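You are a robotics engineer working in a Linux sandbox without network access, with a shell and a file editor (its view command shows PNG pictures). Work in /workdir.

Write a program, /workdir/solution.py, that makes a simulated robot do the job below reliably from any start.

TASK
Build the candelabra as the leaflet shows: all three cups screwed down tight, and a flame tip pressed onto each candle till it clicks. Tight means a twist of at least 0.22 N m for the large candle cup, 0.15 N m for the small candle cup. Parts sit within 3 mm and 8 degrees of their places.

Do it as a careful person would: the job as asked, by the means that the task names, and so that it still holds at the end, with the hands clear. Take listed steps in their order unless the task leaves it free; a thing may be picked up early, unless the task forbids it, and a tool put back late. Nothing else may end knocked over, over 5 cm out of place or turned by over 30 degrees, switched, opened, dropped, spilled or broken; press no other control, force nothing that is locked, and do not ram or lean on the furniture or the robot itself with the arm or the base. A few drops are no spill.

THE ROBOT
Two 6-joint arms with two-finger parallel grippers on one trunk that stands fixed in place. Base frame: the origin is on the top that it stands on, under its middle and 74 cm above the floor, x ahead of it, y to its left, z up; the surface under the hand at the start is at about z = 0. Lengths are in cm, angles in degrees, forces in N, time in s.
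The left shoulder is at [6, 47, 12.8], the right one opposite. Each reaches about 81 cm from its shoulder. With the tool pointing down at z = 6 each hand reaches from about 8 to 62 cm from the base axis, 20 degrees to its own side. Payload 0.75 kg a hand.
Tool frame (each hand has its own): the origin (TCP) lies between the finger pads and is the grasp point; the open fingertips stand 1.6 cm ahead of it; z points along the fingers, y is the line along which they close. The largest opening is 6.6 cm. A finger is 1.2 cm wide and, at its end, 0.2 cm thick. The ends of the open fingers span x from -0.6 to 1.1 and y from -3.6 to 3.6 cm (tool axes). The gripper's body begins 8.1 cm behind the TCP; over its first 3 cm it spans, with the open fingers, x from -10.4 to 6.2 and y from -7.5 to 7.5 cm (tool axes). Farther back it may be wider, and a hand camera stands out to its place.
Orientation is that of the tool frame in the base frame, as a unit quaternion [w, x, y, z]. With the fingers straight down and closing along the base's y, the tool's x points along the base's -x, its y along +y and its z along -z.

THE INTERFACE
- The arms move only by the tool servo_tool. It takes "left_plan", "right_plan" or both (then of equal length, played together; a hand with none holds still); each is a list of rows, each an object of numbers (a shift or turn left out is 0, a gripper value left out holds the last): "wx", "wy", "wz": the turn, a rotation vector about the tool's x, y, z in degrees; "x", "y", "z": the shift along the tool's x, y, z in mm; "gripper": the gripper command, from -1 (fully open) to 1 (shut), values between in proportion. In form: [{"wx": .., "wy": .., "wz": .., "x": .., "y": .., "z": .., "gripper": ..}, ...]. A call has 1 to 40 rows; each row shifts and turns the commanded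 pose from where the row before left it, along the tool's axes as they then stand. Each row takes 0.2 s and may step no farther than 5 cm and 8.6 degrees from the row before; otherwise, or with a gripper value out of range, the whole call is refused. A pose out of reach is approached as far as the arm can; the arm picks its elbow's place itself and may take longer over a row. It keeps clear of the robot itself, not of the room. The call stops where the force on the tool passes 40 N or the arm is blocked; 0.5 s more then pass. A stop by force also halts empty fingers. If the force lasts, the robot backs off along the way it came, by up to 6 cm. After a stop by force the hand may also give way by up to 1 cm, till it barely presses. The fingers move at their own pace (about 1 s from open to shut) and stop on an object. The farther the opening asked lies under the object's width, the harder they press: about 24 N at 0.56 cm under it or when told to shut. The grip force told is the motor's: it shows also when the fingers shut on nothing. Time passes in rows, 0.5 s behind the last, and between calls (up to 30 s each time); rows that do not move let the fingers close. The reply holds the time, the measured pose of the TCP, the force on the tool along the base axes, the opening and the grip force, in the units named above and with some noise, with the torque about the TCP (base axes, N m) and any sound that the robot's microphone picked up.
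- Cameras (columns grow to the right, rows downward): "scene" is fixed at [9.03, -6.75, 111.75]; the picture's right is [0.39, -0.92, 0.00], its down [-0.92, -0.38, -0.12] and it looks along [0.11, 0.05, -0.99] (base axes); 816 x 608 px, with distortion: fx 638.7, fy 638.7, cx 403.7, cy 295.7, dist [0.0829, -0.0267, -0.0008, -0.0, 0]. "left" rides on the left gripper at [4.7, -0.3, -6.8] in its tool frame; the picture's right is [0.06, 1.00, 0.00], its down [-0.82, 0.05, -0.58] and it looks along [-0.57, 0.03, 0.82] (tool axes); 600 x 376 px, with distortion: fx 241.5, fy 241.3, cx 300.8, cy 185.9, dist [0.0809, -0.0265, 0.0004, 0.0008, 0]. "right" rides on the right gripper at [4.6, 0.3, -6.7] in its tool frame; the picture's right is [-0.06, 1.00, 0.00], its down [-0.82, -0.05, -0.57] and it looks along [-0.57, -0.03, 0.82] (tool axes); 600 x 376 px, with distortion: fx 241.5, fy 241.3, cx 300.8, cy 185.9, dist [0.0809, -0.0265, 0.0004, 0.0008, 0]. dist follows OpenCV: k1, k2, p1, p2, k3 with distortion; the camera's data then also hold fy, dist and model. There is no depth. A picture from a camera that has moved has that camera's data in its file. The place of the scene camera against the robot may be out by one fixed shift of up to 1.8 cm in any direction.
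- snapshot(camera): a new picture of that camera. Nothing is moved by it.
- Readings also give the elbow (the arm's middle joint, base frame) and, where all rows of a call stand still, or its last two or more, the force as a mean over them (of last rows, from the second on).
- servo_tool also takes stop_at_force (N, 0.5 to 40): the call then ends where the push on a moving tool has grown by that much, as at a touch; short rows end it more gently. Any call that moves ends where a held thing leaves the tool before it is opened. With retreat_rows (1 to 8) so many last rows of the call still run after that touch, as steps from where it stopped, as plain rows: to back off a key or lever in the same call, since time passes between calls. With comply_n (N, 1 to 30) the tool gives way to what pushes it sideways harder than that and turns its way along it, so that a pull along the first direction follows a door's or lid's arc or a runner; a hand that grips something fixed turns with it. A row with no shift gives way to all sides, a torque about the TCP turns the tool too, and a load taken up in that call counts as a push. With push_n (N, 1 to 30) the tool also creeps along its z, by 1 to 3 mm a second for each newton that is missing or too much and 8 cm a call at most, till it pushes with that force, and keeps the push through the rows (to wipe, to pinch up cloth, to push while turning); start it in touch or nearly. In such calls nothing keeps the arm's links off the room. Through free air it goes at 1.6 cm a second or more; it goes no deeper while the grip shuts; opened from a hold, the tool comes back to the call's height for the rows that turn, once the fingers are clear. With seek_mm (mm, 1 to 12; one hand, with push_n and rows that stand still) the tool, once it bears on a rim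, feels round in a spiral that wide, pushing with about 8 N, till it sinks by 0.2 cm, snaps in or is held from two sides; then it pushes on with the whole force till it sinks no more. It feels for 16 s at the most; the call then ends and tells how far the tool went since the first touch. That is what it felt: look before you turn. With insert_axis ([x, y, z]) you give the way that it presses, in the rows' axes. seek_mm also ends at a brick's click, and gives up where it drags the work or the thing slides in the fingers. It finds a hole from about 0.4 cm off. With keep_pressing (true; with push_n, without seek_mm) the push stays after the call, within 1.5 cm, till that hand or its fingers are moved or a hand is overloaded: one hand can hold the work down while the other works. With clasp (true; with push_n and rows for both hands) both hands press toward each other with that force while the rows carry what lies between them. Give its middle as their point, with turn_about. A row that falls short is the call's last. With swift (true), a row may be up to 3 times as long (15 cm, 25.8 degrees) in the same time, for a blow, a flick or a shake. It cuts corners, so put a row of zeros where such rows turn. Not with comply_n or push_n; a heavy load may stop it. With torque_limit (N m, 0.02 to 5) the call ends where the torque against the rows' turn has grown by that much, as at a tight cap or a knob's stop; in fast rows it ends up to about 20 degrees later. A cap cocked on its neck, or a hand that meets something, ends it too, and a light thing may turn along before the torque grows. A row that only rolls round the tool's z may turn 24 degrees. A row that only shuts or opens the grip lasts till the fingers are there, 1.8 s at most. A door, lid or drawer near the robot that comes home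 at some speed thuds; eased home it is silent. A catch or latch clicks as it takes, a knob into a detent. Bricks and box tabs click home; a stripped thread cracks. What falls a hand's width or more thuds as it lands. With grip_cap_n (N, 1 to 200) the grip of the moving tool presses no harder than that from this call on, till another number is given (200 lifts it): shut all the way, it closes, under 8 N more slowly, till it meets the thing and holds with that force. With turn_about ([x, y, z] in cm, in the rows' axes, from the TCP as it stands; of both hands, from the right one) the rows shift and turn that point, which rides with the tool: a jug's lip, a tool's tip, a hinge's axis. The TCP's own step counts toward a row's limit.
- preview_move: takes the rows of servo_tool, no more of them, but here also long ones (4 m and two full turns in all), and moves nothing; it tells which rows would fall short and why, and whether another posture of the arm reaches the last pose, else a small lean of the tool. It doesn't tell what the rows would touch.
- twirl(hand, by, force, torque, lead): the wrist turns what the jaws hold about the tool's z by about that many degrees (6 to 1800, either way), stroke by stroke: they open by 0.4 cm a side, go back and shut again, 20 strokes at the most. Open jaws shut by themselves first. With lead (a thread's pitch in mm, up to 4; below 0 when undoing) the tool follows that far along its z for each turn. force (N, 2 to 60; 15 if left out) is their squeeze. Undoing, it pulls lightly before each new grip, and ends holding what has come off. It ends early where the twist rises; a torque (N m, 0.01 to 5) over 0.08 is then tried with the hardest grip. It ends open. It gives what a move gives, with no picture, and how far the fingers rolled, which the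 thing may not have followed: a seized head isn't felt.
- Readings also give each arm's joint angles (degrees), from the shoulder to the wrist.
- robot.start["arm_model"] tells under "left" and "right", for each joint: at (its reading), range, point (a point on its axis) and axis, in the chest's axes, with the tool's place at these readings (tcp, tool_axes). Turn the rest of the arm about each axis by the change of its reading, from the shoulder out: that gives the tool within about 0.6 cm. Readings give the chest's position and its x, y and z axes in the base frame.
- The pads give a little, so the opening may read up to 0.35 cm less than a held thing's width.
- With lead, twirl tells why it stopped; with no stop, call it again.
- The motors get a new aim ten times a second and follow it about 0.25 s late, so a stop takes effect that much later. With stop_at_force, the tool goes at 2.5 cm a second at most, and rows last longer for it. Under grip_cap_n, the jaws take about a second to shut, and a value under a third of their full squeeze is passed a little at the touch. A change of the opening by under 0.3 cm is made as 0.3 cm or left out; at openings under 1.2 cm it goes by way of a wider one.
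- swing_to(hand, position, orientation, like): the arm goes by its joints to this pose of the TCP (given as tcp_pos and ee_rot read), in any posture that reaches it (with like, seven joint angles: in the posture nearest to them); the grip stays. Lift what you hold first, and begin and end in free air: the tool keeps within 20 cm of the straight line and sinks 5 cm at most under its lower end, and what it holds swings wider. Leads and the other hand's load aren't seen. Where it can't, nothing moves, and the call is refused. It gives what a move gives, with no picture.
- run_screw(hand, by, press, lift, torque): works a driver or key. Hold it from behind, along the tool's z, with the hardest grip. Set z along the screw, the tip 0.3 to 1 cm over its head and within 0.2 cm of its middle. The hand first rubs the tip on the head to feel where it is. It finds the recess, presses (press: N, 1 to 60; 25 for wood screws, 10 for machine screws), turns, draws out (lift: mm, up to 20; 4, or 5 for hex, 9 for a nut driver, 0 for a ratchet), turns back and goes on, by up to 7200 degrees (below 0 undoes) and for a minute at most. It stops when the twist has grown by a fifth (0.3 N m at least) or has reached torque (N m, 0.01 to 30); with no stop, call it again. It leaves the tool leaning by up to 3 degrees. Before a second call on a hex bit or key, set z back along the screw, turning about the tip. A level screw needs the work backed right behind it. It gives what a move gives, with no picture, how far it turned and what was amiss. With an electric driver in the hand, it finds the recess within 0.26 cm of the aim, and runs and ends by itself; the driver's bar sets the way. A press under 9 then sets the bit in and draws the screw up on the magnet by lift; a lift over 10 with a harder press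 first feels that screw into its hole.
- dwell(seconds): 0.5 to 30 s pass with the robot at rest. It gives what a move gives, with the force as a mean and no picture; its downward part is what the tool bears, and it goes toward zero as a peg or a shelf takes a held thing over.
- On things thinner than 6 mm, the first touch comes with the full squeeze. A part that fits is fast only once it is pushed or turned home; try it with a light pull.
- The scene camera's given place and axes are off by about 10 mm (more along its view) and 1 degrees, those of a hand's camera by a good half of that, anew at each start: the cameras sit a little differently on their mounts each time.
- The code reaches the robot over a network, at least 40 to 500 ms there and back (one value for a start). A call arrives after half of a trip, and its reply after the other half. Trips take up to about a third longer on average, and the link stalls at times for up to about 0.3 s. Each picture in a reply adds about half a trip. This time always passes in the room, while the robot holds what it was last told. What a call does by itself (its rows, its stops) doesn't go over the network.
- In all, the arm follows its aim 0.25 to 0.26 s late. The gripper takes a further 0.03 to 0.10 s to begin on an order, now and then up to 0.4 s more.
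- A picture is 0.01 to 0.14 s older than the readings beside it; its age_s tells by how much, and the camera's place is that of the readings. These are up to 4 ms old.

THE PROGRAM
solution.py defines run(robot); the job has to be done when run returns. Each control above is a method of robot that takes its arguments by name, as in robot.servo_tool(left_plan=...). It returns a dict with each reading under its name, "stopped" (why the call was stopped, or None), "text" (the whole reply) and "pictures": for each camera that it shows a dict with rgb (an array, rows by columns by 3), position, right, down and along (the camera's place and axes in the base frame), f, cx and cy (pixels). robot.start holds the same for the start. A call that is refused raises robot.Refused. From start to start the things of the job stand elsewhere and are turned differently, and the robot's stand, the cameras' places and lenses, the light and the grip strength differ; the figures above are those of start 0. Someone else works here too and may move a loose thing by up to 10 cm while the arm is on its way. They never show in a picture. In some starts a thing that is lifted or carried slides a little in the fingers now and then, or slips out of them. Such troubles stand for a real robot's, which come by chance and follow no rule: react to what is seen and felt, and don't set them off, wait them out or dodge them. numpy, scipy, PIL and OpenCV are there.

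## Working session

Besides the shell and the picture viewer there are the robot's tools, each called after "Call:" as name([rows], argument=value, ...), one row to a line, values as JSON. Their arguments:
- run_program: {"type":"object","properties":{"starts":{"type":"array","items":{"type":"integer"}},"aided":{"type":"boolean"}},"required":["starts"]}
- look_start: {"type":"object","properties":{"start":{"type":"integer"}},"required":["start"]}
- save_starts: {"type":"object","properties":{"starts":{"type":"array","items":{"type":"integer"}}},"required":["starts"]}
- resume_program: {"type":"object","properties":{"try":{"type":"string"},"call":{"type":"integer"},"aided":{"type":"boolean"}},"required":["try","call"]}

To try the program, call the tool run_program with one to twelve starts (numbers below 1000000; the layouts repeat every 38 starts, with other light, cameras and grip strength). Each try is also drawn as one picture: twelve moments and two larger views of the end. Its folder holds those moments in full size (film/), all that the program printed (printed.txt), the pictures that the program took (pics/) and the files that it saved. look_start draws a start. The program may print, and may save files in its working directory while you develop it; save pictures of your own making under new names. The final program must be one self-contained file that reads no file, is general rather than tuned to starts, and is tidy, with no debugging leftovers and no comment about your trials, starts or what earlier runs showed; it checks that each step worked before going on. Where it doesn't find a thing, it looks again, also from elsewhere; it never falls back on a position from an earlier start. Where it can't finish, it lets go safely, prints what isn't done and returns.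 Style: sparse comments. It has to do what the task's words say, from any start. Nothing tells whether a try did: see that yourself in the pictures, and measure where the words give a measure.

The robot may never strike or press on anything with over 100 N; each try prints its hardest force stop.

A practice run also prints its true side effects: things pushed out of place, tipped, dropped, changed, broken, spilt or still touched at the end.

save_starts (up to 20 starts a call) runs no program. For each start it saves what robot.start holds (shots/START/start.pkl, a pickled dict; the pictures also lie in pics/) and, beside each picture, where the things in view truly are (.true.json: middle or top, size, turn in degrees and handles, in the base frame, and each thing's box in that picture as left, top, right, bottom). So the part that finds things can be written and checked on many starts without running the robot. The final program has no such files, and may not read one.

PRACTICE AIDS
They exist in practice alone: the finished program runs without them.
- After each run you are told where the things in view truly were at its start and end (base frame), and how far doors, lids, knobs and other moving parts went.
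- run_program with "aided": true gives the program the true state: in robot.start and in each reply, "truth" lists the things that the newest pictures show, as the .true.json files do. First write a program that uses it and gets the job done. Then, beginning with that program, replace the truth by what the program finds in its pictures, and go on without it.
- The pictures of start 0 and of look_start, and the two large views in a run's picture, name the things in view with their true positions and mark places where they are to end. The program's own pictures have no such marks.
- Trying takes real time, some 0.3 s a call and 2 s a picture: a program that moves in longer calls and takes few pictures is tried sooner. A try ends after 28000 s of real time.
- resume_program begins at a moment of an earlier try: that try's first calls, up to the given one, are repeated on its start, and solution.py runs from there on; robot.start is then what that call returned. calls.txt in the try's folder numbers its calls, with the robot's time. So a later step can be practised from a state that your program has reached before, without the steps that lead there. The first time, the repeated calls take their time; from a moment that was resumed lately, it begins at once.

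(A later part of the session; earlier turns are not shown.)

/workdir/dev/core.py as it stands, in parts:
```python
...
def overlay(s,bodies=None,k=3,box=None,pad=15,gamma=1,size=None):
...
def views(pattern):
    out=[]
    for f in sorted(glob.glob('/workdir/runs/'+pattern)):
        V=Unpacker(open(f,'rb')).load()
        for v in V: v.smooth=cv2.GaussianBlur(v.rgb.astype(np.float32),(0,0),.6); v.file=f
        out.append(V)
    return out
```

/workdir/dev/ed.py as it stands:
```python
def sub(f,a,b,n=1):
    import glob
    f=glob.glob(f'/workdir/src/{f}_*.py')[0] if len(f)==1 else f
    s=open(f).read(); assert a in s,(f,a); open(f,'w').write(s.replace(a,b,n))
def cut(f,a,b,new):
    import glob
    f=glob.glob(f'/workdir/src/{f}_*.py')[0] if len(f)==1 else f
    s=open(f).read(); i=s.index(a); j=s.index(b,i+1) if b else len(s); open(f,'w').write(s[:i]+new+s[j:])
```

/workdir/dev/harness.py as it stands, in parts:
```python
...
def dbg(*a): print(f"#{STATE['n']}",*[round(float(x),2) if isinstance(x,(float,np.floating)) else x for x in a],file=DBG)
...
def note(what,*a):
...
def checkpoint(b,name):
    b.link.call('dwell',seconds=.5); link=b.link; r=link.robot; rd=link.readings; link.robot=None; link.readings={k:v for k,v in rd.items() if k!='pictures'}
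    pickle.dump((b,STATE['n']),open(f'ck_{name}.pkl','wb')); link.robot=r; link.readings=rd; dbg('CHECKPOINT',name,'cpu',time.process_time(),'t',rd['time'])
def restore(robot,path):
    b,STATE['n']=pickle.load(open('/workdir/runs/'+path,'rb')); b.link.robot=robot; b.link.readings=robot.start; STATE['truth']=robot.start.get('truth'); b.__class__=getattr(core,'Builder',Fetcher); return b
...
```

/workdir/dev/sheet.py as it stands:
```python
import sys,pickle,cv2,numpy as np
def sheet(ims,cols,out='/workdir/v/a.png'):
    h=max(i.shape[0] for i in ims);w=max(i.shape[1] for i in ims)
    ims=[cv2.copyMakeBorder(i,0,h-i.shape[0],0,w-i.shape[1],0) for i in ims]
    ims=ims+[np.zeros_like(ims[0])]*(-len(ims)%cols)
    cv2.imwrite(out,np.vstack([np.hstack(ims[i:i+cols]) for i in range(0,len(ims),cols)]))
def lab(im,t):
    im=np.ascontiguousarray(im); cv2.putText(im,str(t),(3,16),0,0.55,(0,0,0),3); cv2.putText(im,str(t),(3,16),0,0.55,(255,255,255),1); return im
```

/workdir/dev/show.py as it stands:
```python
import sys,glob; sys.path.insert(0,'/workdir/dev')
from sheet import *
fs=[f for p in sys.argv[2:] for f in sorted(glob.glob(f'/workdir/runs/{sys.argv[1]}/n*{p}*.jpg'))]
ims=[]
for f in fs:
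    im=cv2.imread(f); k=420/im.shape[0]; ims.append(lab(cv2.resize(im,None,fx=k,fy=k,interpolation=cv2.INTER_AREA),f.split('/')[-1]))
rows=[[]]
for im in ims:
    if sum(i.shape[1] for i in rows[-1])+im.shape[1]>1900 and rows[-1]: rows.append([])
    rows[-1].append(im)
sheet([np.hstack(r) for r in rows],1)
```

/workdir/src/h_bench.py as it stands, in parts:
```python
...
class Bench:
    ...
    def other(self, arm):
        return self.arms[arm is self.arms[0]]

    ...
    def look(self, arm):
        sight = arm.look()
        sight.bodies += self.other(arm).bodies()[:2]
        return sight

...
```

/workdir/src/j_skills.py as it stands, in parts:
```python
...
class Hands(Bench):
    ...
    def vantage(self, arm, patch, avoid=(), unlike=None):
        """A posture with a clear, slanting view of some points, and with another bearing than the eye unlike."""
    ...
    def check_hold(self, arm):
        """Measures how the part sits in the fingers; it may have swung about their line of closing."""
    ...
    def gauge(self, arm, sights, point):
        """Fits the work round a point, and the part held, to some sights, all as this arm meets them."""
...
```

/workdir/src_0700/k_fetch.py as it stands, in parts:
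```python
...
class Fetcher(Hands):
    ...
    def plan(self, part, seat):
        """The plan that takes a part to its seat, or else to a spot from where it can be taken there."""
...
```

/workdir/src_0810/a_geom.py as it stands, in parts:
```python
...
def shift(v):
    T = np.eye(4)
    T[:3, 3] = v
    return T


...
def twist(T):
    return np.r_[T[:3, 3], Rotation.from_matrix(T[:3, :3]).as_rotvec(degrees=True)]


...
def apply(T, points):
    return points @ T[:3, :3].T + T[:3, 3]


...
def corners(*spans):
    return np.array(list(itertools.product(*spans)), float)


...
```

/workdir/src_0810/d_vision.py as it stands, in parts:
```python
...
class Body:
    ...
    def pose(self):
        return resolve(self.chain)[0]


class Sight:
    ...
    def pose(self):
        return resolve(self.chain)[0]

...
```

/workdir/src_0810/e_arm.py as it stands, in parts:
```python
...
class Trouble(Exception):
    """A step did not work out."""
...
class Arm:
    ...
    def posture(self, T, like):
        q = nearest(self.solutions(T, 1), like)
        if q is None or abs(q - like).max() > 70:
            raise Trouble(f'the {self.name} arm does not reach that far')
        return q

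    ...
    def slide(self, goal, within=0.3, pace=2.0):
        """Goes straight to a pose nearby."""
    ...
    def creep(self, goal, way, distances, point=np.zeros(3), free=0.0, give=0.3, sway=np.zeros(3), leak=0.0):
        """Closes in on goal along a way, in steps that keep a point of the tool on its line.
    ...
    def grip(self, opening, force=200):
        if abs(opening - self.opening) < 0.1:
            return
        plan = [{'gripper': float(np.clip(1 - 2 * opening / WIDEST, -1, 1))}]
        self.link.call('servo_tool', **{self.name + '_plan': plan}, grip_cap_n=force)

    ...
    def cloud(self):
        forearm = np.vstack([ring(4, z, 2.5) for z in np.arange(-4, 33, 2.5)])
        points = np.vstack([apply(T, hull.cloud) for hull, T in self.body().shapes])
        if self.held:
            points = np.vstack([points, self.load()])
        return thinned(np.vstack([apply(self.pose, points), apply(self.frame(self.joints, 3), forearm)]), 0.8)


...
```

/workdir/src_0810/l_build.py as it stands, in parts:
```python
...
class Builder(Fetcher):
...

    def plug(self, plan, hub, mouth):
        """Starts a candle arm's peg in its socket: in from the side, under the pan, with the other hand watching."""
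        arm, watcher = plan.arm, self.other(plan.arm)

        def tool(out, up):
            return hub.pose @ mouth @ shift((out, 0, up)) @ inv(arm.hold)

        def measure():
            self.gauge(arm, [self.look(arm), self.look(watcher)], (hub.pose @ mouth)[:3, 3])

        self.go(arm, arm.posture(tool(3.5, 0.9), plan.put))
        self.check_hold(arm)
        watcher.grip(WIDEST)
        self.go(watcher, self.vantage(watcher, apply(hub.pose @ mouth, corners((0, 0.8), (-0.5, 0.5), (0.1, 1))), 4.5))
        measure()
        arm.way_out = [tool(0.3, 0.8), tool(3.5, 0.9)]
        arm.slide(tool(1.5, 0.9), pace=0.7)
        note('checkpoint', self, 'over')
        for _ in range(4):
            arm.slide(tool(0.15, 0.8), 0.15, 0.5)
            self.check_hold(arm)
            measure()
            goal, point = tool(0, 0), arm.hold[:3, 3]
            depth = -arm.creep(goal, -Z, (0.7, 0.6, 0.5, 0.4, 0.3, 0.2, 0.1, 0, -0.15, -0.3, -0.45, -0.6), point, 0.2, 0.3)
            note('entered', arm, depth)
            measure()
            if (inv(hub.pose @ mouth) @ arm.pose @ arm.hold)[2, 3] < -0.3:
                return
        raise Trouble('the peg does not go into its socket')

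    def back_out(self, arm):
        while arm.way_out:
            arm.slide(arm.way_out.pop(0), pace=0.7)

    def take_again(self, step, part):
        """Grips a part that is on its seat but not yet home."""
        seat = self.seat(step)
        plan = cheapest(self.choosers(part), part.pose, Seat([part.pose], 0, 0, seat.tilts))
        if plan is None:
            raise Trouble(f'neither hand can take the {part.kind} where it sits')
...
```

View /workdir/v/a.png

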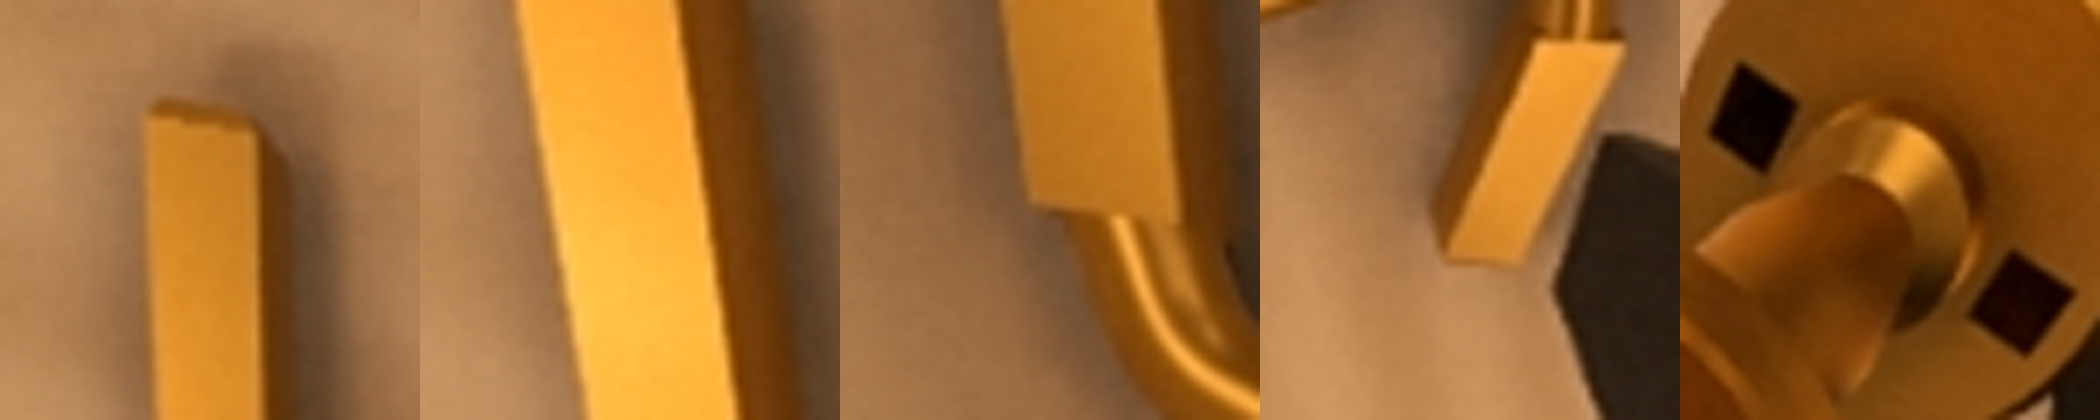

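```bash
cd /workdir; python - <<'E'
import sys; sys.path.insert(0,'dev')
from ed import *
cut('l',"    def plug(","    def back_out",'''    def plug(self, plan, hub, mouth):
        """Starts a candle arm's peg in its socket: in from the side, under the pan, with the other hand watching."""
        arm, watcher = plan.arm, self.other(plan.arm)

        def tool(out, up):
            return hub.pose @ mouth @ shift((out, 0, up)) @ inv(arm.hold)

        def watch(unlike=None):
            patch = apply(hub.pose @ mouth, corners((-0.4, 0.4), (-0.4, 0.4), (0.1, 1)))
            swept = [apply(tool(0, up) @ inv(arm.pose), arm.cloud()) for up in (0.8, -2.4)]
            self.go(watcher, self.vantage(watcher, patch, swept, unlike))

        def measure(*more):
            self.gauge(arm, [self.look(arm), self.look(watcher), *more], (hub.pose @ mouth)[:3, 3])

        self.go(arm, arm.posture(tool(3.5, 0.9), plan.put))
        self.check_hold(arm)
        watcher.grip(WIDEST)
        watch()
        measure()
        arm.way_out = [tool(0.3, 0.8), tool(3.5, 0.9)]
        arm.slide(tool(1.5, 0.9), pace=0.7)
        for _ in range(4):
            arm.slide(tool(0.15, 0.8), 0.15, 0.5)
            self.check_hold(arm)
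            earlier = self.look(watcher)
            watch(earlier.pose[:3, 3])
            measure(earlier)
            note('checkpoint', self, 'over')
            goal, point = tool(0, 0), arm.hold[:3, 3]
            depth = -arm.creep(goal, -Z, (0.7, 0.6, 0.5, 0.4, 0.3, 0.2, 0.1, 0, -0.15, -0.3, -0.45, -0.6), point, 0.2, 0.3)
            note('entered', arm, depth)
            measure()
            note('peg', twist(inv(hub.pose @ mouth) @ arm.pose @ arm.hold))
            if (inv(hub.pose @ mouth) @ arm.pose @ arm.hold)[2, 3] < -0.3:
                return
        raise Trouble('the peg does not go into its socket')

''')
E
cat > solution.py <<'E'
import sys; sys.path.insert(0,'/workdir/dev')
from harness import *
def run(robot):
    try:
        STATE.update(keep=False,over=True,creep=True,dump=('gauge',)); b=restore(robot,'035_start14/ck_6.pkl')
        b.fit(7); checkpoint(b,'7')
    except Exception: dbg(traceback.format_exc()); print('failed')
E
```

```text
(no output)
```

Call:
resume_program(try="035_start14", call=597, aided=true)

```text
start 14: the program ran to its end; ended at 1074 s after 116 calls; force stops 0; side effects: none; picture: runs/036_start14/film.png
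truly, at the start (base frame, cm): candelabra foot middle [17.0, -17.0, 9.9], turned 1.0 degrees; vase column middle [14.1, -3.0, 2.4], turned -129.0 degrees; column bead middle [19.3, -31.5, 1.0], turned -48.0 degrees; arm hub middle [14.4, 8.6, 1.4], turned 112.0 degrees; upper column middle [34.8, 8.3, 2.8], turned 10.0 degrees; large drip pan middle [31.4, -18.5, 2.6], turned -88.0 degrees; candle arm middle [42.6, 7.1, 0.7], turned -82.0 degrees; small drip pan middle [31.7, -27.0, 2.6], turned -88.0 degrees; candle arm middle [27.2, 0.8, 1.5], turned -155.0 degrees; small drip pan middle [31.1, -10.0, 2.6], turned -88.0 degrees; battery candle middle [43.5, -34.9, 3.4], turned 134.0 degrees; battery candle middle [23.4, -37.4, 3.4], turned 114.0 degrees; battery candle middle [29.5, -47.1, 3.4], turned 12.0 degrees; large candle cup middle [3.6, 30.0, 1.7], turned -69.0 degrees; small candle cup middle [35.9, -40.5, 1.7], turned -82.0 degrees; small candle cup middle [45.1, -12.7, 1.7], turned 12.0 degrees
truly, at the end (base frame, cm): candelabra foot middle [21.4, 9.6, 9.9], turned 13.0 degrees; vase column middle [21.4, 9.6, 5.4], turned 166.0 degrees; column bead middle [21.4, 9.7, 8.8], turned 94.0 degrees; arm hub middle [21.4, 9.7, 11.2], turned -19.0 degrees; upper column middle [21.4, 9.6, 15.4], turned 81.0 degrees; large drip pan middle [21.5, 9.6, 18.7], turned 10.0 degrees; candle arm middle [26.2, 8.1, 13.5], turned -19.0 degrees; small drip pan middle [31.7, -27.1, 2.6], turned -88.0 degrees; candle arm middle [27.2, 0.8, 1.5], turned -155.0 degrees; small drip pan middle [31.0, -10.2, 2.6], turned -88.0 degrees; battery candle middle [23.4, -37.4, 3.4], turned 114.0 degrees; large candle cup middle [21.4, 9.6, 20.3], turned -82.0 degrees; small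 candle cup middle [45.1, -12.7, 1.7], turned 12.0 degrees; flame tip middle [21.0, 34.9, 3.7], turned -74.0 degrees; flame tip middle [22.9, 28.2, 3.7], turned -74.0 degrees; flame tip middle [24.8, 21.5, 3.7], turned -74.0 degrees
```

```bash
cd /workdir; cat runs/036_start14/debug.txt | cut -c1-330 | tail -n +18; python dev/show.py 036_start14 gauge
```

```text
#618 hold arm [0.73 0.71 0.66] open 1.66 [-0.07  0.03 -0.12 -0.08 -0.34 -0.07]
#621 hold arm [0.65 0.64 0.6 ] open 1.66 [ 0.04 -0.01 -0.04 -0.02 -0.1  -0.36]
#625 gauge {'foot': 0.62, 'bead': 0.65, 'vase': 0.48, 'upper column': 0.76, 'large pan': 0.68, 'hub': 0.77} foot [-0.22 -0.1   0.07 -0.18 -0.03  0.  ] held [0.62, 0.88] [-0.02 -0.01  0.03 -0.03  0.4   0.21] doubt [0.3  0.45 0.25]
#632 hold arm [0.65 0.61 0.58] open 1.66 [ 0.03  0.01 -0.05 -0.01 -0.04 -0.33]
#637 gauge {'foot': 0.72, 'bead': 0.83, 'vase': 0.82, 'upper column': 0.73, 'large pan': 0.74, 'hub': 0.72} foot [ 0.13  0.06 -0.02 -0.09 -0.13 -0.  ] held [0.69, 0.68, 0.27] [-0.02 -0.01  0.04  0.01  0.04  0.16] doubt [0.31 0.22 0.2 ]
#638 CHECKPOINT over7 cpu 9.18 t 985.9
#639    creep 0.7 left 1.06 lat mm [1.21 1.75 0.  ] ang [ 0.05  0.21 -0.09] [-3.5, 0.2, 1.9] lead [ 0.2 -0.  -0.4 -0.4  0.7  0.1]
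#640    creep 0.6 left 0.8 lat mm [-0.72  1.09  0.  ] ang [ 0.42  0.53 -0.02] [-0.5, -1.2, 3.3] lead [ 0.3  0.  -0.2 -0.3  0.8  0. ]
#641    creep 0.5 left 0.64 lat mm [0.18 0.1  0.  ] ang [0.43 0.16 0.31] [-0.1, -2.1, 3.2] lead [ 0.2 -0.1 -0.  -0.3  0.2  0.1]
#642    creep 0.4 left 0.45 lat mm [-0.08 -0.1   0.  ] ang [0.3  0.18 0.41] [0.3, -1.6, 2.5] lead [ 0.2 -0.2  0.1 -0.3  0.1 -0.1]
#643    creep 0.3 left 0.17 lat mm [-0.49 -0.06  0.  ] ang [-0.02  0.12 -0.  ] [3.4, -2.8, 2.5] lead [ 0.2 -0.2 -0.  -0.4  0.5 -0. ]
#644    creep 0.2 left 0.16 lat mm [-0.64 -0.03  0.  ] ang [ 0.05  0.17 -0.07] [1.7, -1.5, 1.3] lead [ 0.1 -0.2 -0.1 -0.3  0.5 -0.1]
#645    creep 0.1 left 0.13 lat mm [-0.71  0.07  0.  ] ang [ 0.19  0.25 -0.06] [2.3, -2.1, 3.3] lead [ 0.1 -0.2  0.  -0.3  0.5 -0.1]
#646    creep 0 left 0.02 lat mm [ 0.38 -0.52  0.  ] ang [ 0.18  0.26 -0.06] [2.1, -2.1, 2.4] lead [ 0.1 -0.1 -0.2 -0.4  0.5 -0.3]
#647    creep -0.15 left -0.1 lat mm [ 0.51 -0.55  0.  ] ang [ 0.18  0.08 -0.01] [-1.5, 0.8, 4.0] lead [ 0.  -0.  -0.2 -0.3  0.3 -0.3]
#648    creep -0.3 left -0.14 lat mm [ 0.63 -0.36  0.  ] ang [ 0.08 -0.08  0.01] [-1.7, 0.7, 3.9] lead [ 0.   0.1 -0.2 -0.2  0.2 -0.1]
#649    creep -0.45 left -0.32 lat mm [ 0.49 -0.46  0.  ] ang [-0.04 -0.33 -0.08] [-0.5, 1.0, 4.4] lead [ 0.   0.  -0.2 -0.2  0.2  0.1]
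#650    creep -0.6 left -0.44 lat mm [ 0.38 -0.61  0.  ] ang [-0.26 -0.45 -0.03] [-0.5, -0.3, 4.2] lead [ 0.   0.  -0.3 -0.2  0.1  0.4]
#650 entered 0.44 [([25.1, 7.4, 15.5], -28.0, 1)] [([20.6, 9.6, 9.9], 4.0, 0)]
#652 gauge {'foot': 0.76, 'bead': 0.81, 'vase': 0.87, 'upper column': 0.65, 'large pan': 0.75, 'hub': 0.45} foot [-0.03  0.06 -0.03  0.17 -0.01 -0.  ] held [0.66, 0.7] [ 0.01 -0.   -0.02  0.04  0.3  -0.69] doubt [0.47 0.27 0.2 ]
#652 peg [ -0.14  -0.38  -0.27   0.28   1.   -10.06]
#657 hold arm [0.56 0.55 0.51] open 1.66 [ 0.19  0.    0.01 -0.48 -0.72  3.15]
#662 gauge {'foot': 0.74, 'bead': 0.84, 'vase': 0.75, 'upper column': 0.7, 'large pan': 0.7, 'hub': 0.77} foot [ 0.8   0.12  0.02 -0.01  0.06  0.  ] held [0.6, 0.8, 0.22] [ 0.    0.03 -0.07 -0.08 -0.95  0.87] doubt [0.2  0.31 0.19]
#663 CHECKPOINT over7 cpu 11.77 t 1014.3
#664    creep 0.7 left 1.54 lat mm [-4.27 -1.29  0.  ] ang [ 4.02  2.54 -2.54] [-8.5, 5.4, -0.9] lead [-0.5  0.1 -1.   0.2  0.5 -0.8]
#665    creep 0.6 left 0.83 lat mm [-0.27 -0.8   0.  ] ang [ 2.53  1.32 -1.47] [-7.2, 5.5, 0.2] lead [-0.5  0.1 -1.2  0.2  0.4 -0.7]
#666    creep 0.5 left 0.45 lat mm [-0.26  0.12  0.  ] ang [ 1.45  0.69 -0.74] [-8.2, 5.7, -0.6] lead [-0.6 -0.  -1.   0.   0.3 -0.7]
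#667    creep 0.4 left 0.42 lat mm [ 0.75 -0.02  0.  ] ang [ 1.13  0.43 -0.47] [-7.4, 6.5, 0.2] lead [-0.5  0.  -1.1  0.1  0.2 -0.7]
#668    creep 0.3 left 0.35 lat mm [0.84 1.17 0.  ] ang [ 1.02  0.44 -0.36] [-6.0, 7.4, 0.9] lead [-0.4 -0.  -1.1  0.3  0.3 -0.9]
#669    creep 0.2 left 0.18 lat mm [0.49 0.47 0.  ] ang [ 0.63  0.14 -0.02] [-8.4, 6.2, -0.8] lead [-0.3 -0.2 -0.9  0.1  0.3 -0.7]
#670    creep 0.1 left 0.15 lat mm [0.19 0.78 0.  ] ang [ 0.63  0.14 -0.02] [-8.6, 6.4, -0.2] lead [-0.3 -0.2 -0.9  0.3  0.2 -0.7]
#671    creep 0 left -0.01 lat mm [-0.13  0.5   0.  ] ang [ 0.26  0.38 -0.05] [-3.4, 1.7, -0.6] lead [-0.2 -0.1 -0.7  0.2  0.4 -0.8]
#672    creep -0.15 left -0.02 lat mm [-0.13  0.5   0.  ] ang [ 0.26  0.38 -0.04] [-2.7, 4.0, 1.3] lead [-0.2  0.1 -0.6  0.1  0.4 -0.5]
#673    creep -0.3 left -0.12 lat mm [-0.6   0.64  0.  ] ang [0.18 0.33 0.02] [-4.0, 3.0, 1.7] lead [-0.2  0.  -0.6 -0.   0.7 -0.4]
#674    creep -0.45 left -0.14 lat mm [-0.67  0.57  0.  ] ang [ 0.03  0.43 -0.04] [-3.7, 2.8, 1.4] lead [-0.1  0.2 -0.4 -0.1  0.7 -0.2]
#674 entered 0.14 [([26.2, 8.0, 15.8], -20.0, 0)] [([21.4, 9.6, 9.9], 13.0, 0)]
#676 gauge {'foot': 0.73, 'bead': 0.68, 'vase': 0.59, 'upper column': 0.78, 'large pan': 0.57, 'hub': 0.85} foot [ 0.03  0.03  0.03  0.03 -0.15 -0.  ] held [0.64, 0.76] [-0.01  0.   -0.01  0.1  -0.22 -0.24] doubt [0.18 0.27 0.2 ]
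#676 peg [ 0.03 -0.15 -0.14  0.23  0.19 -3.  ]
#679 hold arm [0.66 0.62 0.6 ] open 1.66 [ 0.    0.   -0.01  0.19  0.41 -0.89]
#684 gauge {'foot': 0.77, 'bead': 0.78, 'vase': 0.7, 'upper column': 0.83, 'large pan': 0.65, 'hub': 0.76} foot [ 0.02 -0.   -0.02 -0.15  0.07  0.  ] held [0.66, 0.69, 0.21] [ 0.    0.01  0.01  0.03  0.34 -0.26] doubt [0.19 0.2  0.17]
#685 CHECKPOINT over7 cpu 15.37 t 1041.1
#686    creep 0.7 left 1.12 lat mm [-0.27 -2.11  0.  ] ang [-0.33 -0.73 -2.14] [-3.1, 0.9, 0.4] lead [-0.1 -0.3 -0.5 -0.1  0.4  0. ]
#687    creep 0.6 left 0.75 lat mm [ 0.23 -2.05  0.  ] ang [-0.34 -1.04 -1.77] [-8.1, 5.4, 0.7] lead [-0.4  0.  -1.   0.1  0.5  0.5]
#688    creep 0.5 left 0.47 lat mm [-1.05 -1.3   0.  ] ang [ 0.02 -0.22 -1.11] [-7.8, 6.4, -0.5] lead [-0.5  0.1 -1.2  0.2  0.4 -0.2]
#689    creep 0.4 left 0.39 lat mm [-0.58 -0.45  0.  ] ang [ 0.02  0.01 -0.46] [-7.5, 5.8, 0.6] lead [-0.5 -0.1 -0.9 -0.   0.2 -0.1]
#690    creep 0.3 left 0.4 lat mm [0.1  0.32 0.  ] ang [ 0.01  0.   -0.32] [-3.8, 4.3, 1.3] lead [-0.5  0.1 -0.8 -0.2  0.3  0. ]
#691    creep 0.2 left 0.27 lat mm [0.02 0.31 0.  ] ang [ 0.    0.   -0.32] [-4.3, 4.2, 2.0] lead [-0.3  0.1 -0.7 -0.2  0.4  0.2]
#692    creep 0.1 left 0.16 lat mm [-0.09  0.42  0.  ] ang [ 0.    0.01 -0.32] [-3.3, 2.9, 1.0] lead [-0.3  0.2 -0.7 -0.1  0.5  0.1]
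#693    creep 0 left 0.04 lat mm [ 0.57 -0.1   0.  ] ang [-0.13 -0.1  -0.11] [-6.7, 3.9, 1.0] lead [-0.3  0.  -0.7 -0.2  0.4  0.2]
#694    creep -0.15 left -0.17 lat mm [ 0.4  -0.13  0.  ] ang [-0.21 -0.15 -0.05] [-7.0, 5.2, 1.5] lead [-0.3 -0.1 -0.7 -0.3  0.5  0.4]
#695    creep -0.3 left -0.27 lat mm [0.34 0.32 0.  ] ang [-0.27 -0.19 -0.12] [-7.1, 5.0, 2.3] lead [-0.3  0.  -0.5 -0.4  0.5  0.7]
#696    creep -0.45 left -0.37 lat mm [0.22 0.18 0.  ] ang [-0.03  0.26  0.32] [-3.3, 2.7, 3.3] lead [-0.2  0.  -0.4 -0.5  0.4  0.3]
#697    creep -0.6 left -0.45 lat mm [-0.16  0.69  0.  ] ang [0.32 0.31 0.33] [-2.6, 2.8, 2.7] lead [-0.2 -0.  -0.3 -0.3  0.2  0.2]
#697 entered 0.45 [([26.2, 8.0, 15.6], -19.0, 0)] [([21.4, 9.6, 9.9], 13.0, 0)]
#699 gauge {'foot': 0.8, 'bead': 0.64, 'vase': 0.66, 'upper column': 0.81, 'large pan': 0.65, 'hub': 0.67} foot [-0.01  0.09 -0.05 -0.08 -0.01 -0.  ] held [0.55, 0.62] [-0.04  0.    0.06  0.16  0.54 -0.35] doubt [0.23 0.19 0.2 ]
#699 peg [ 0.01 -0.03 -0.32  0.24  0.08 -1.38]
#700    creep 1.48 left 1.68 lat mm [0.15 0.99 0.  ] ang [-0.12 -0.03  0.93] [0.8, 0.6, 4.0] lead [-0.1  0.  -0.  -0.3  0.   0.5]
#701    creep 0.88 left 1.0 lat mm [-0.1   0.99  0.  ] ang [0.   0.31 0.96] [2.5, -1.7, 3.3] lead [ 0.1 -0.1  0.4 -0.4 -0.   0.3]
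#702    creep 0.25 left 0.33 lat mm [-0.42  0.6   0.  ] ang [-0.14  0.49  0.51] [1.8, -2.5, 4.0] lead [ 0.2 -0.   0.4 -0.4  0.2  0.4]
#703    creep 0.1 left 0.17 lat mm [-0.15  0.73  0.  ] ang [-0.23  0.35  0.31] [0.9, -1.6, 3.6] lead [ 0.2 -0.1  0.6 -0.7  0.3  0.5]
#703 down 0.17
#705    creep 3.0 left 3.12 lat mm [-0.88 -0.41  3.71] ang [ 0.1  -0.36 -0.45] [4.7, -4.9, -1.1] lead [ 0.4 -0.6  0.2  0.1  0.3 -0.2]
#706    creep 2.0 left 2.01 lat mm [-0.93 -0.64  4.94] ang [-0.19 -0.46 -0.28] [6.3, -5.7, -3.6] lead [ 0.2 -1.2 -0.   0.1  0.4 -0.5]
#707    creep 1.0 left 1.04 lat mm [-0.62  0.22  0.03] ang [ 0.06 -0.33 -0.1 ] [7.5, -5.6, -3.6] lead [ 0.3 -1.1 -0.   0.2  0.4 -0.5]
#708    creep 0.0 left 0.04 lat mm [-0.78  0.34 -0.27] ang [ 0.09 -0.3  -0.1 ] [7.5, -5.9, -4.2] lead [ 0.2 -1.1  0.1  0.3  0.4 -0.4]
#712 gauge {'foot': 0.55, 'bead': 0.68, 'upper column': 0.69, 'arm': 0.7, 'large pan': 0.74, 'hub': 0.72} foot [-0.16 -0.11 -0.05  0.42 -0.36 -0.  ]
#712 CONFIRM arm 0.7 [-0.04 -0.   -0.07 -0.2   1.39  0.73] [26.25  7.9  13.52] [([26.2, 8.1, 13.5], -19.0, 1)] [([21.4, 9.6, 9.9], 13.0, 0)]
#713 CHECKPOINT 7 cpu 18.02 t 1074.3
```

View /workdir/v/a.png

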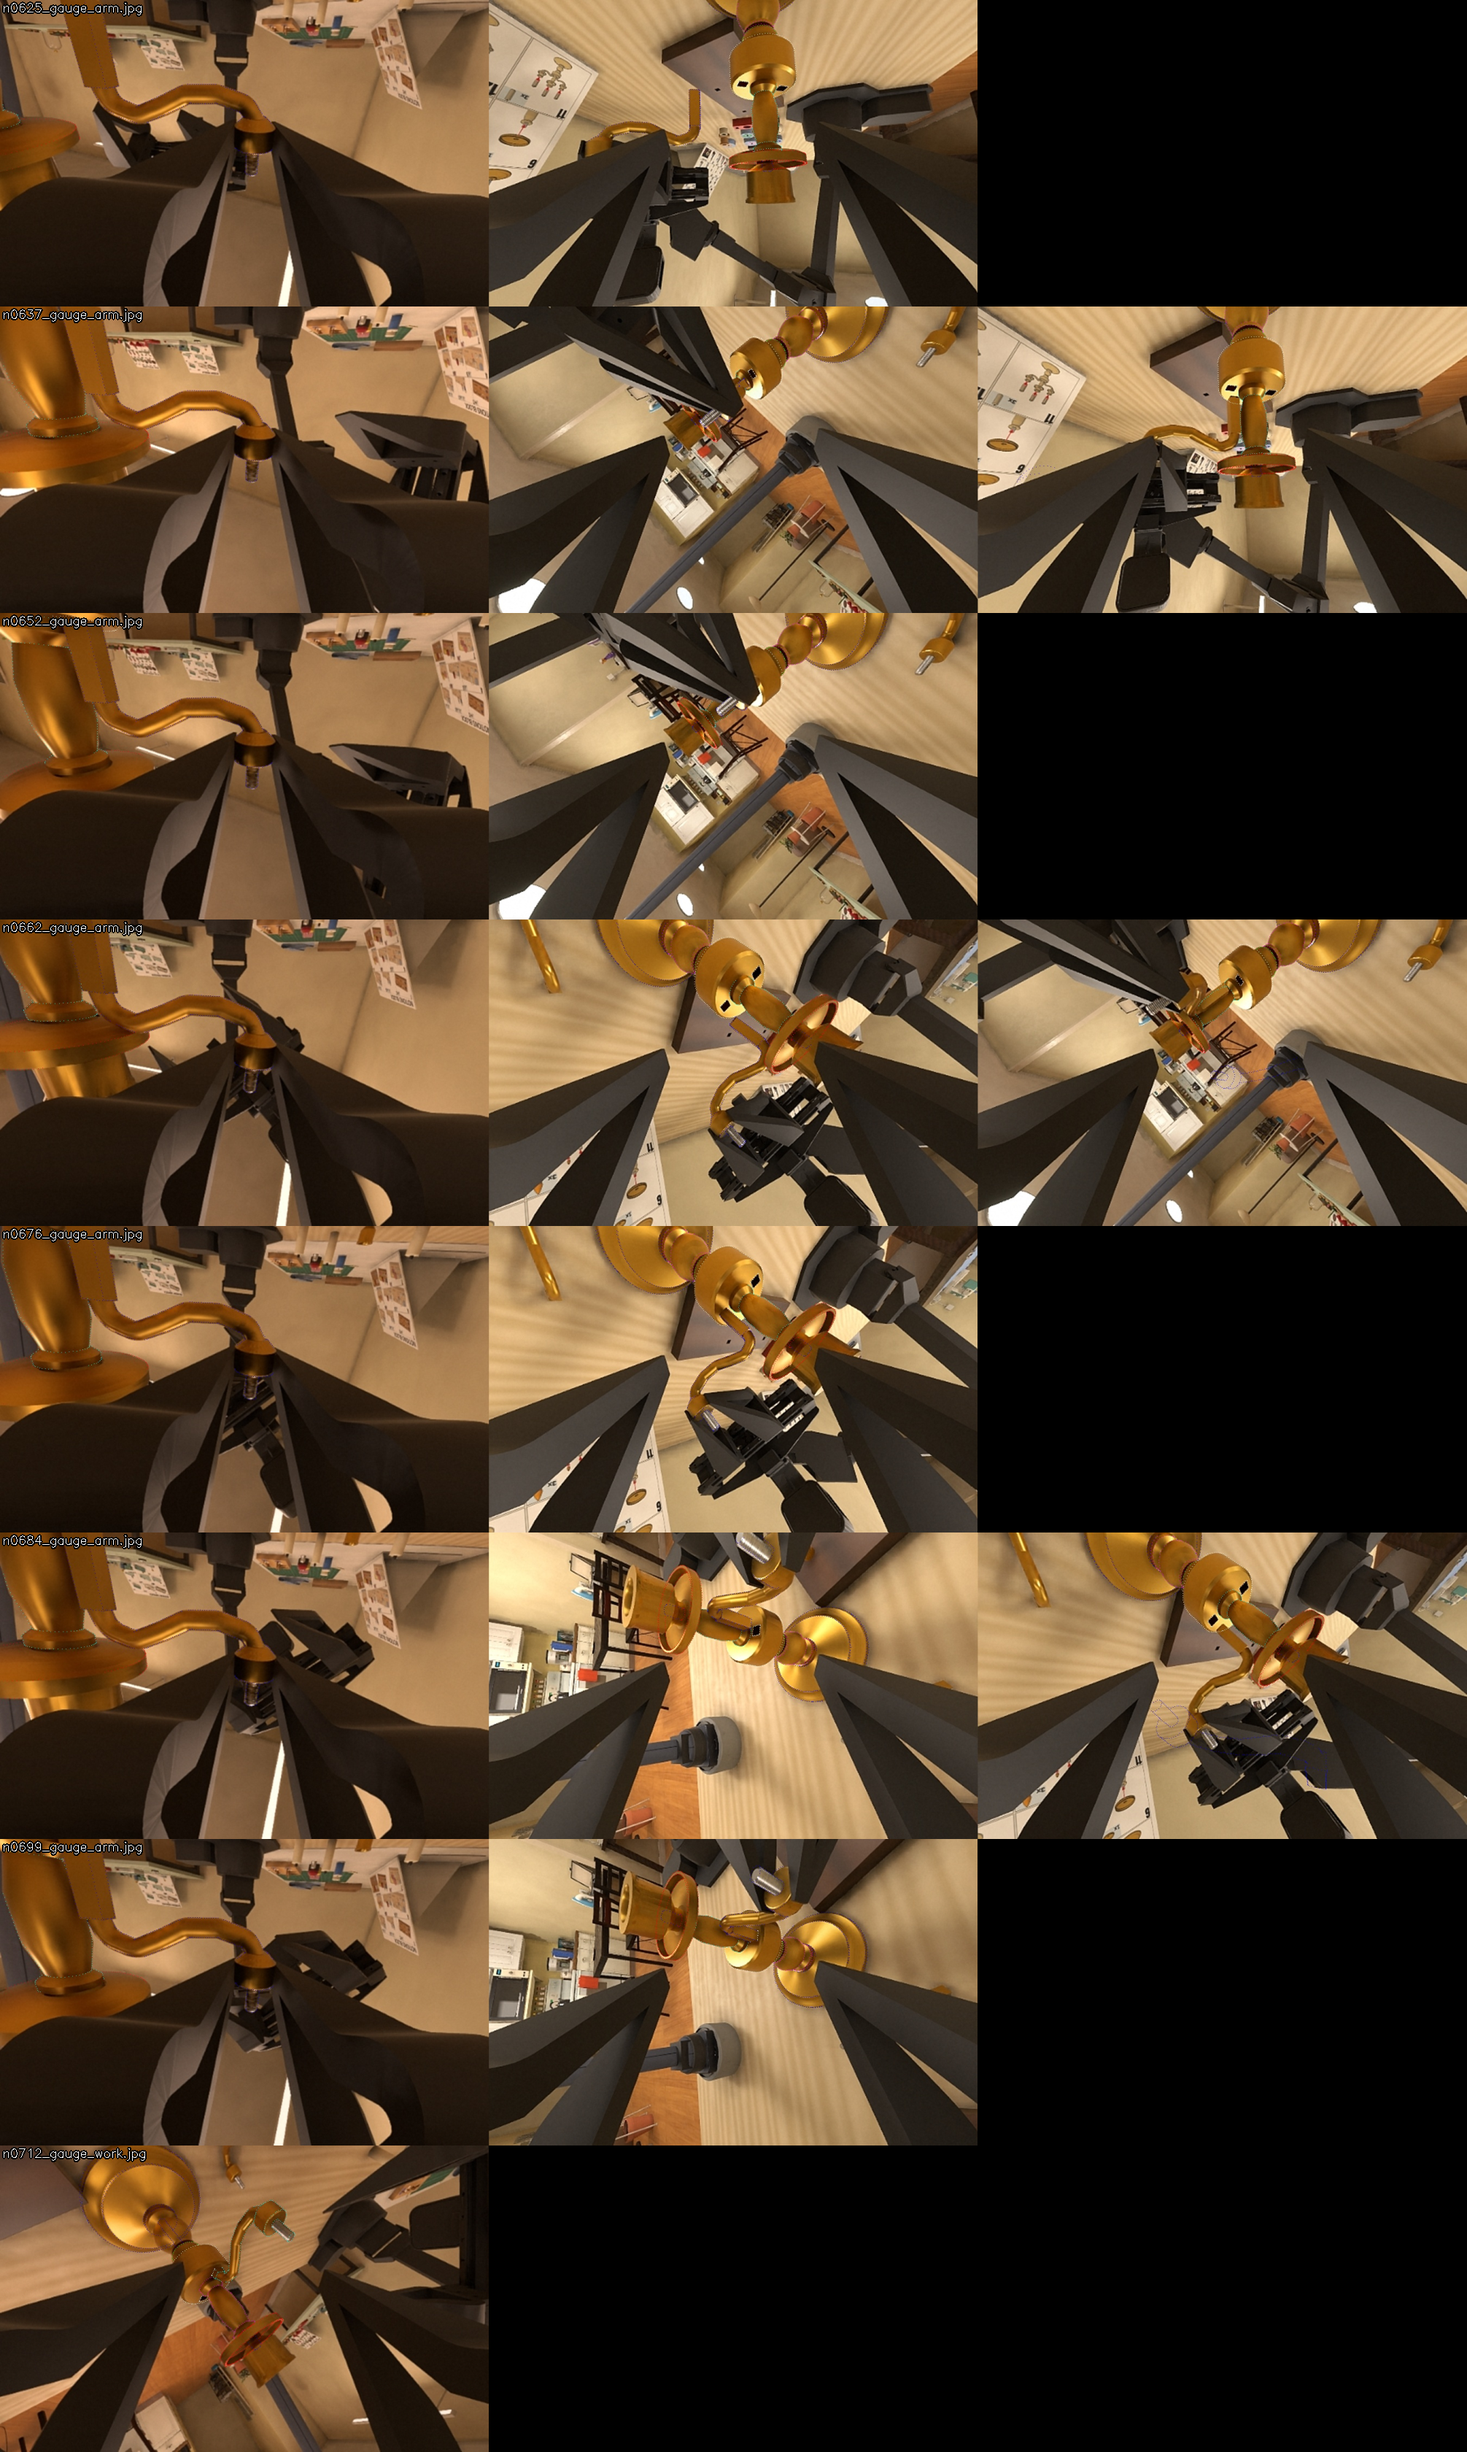

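```bash
cd /workdir; cat > /tmp/z.py <<'E'
import sys; sys.path.insert(0,'/workdir/dev')
from core import *
A=views('036_start14/v0625*.pkl')[0]; B=views('036_start14/v0684*.pkl')[0]; C=views('036_start14/v0712*.pkl')[0]; D=views('035_start14/v0596*.pkl')[0]
ims=[overlay(A[1],box=(150,40,410,260),size=620),overlay(B[1],box=(150,20,380,200),size=620),overlay(D[0],box=(260,0,460,180),size=620),
 overlay(A[0],box=(0,0,360,220),size=620),overlay(B[0],box=(0,0,360,230),size=620),overlay(C[0],box=(180,60,380,300),size=540)]
sheet(ims,3)
E
python /tmp/z.py
```

```text
(no output)
```

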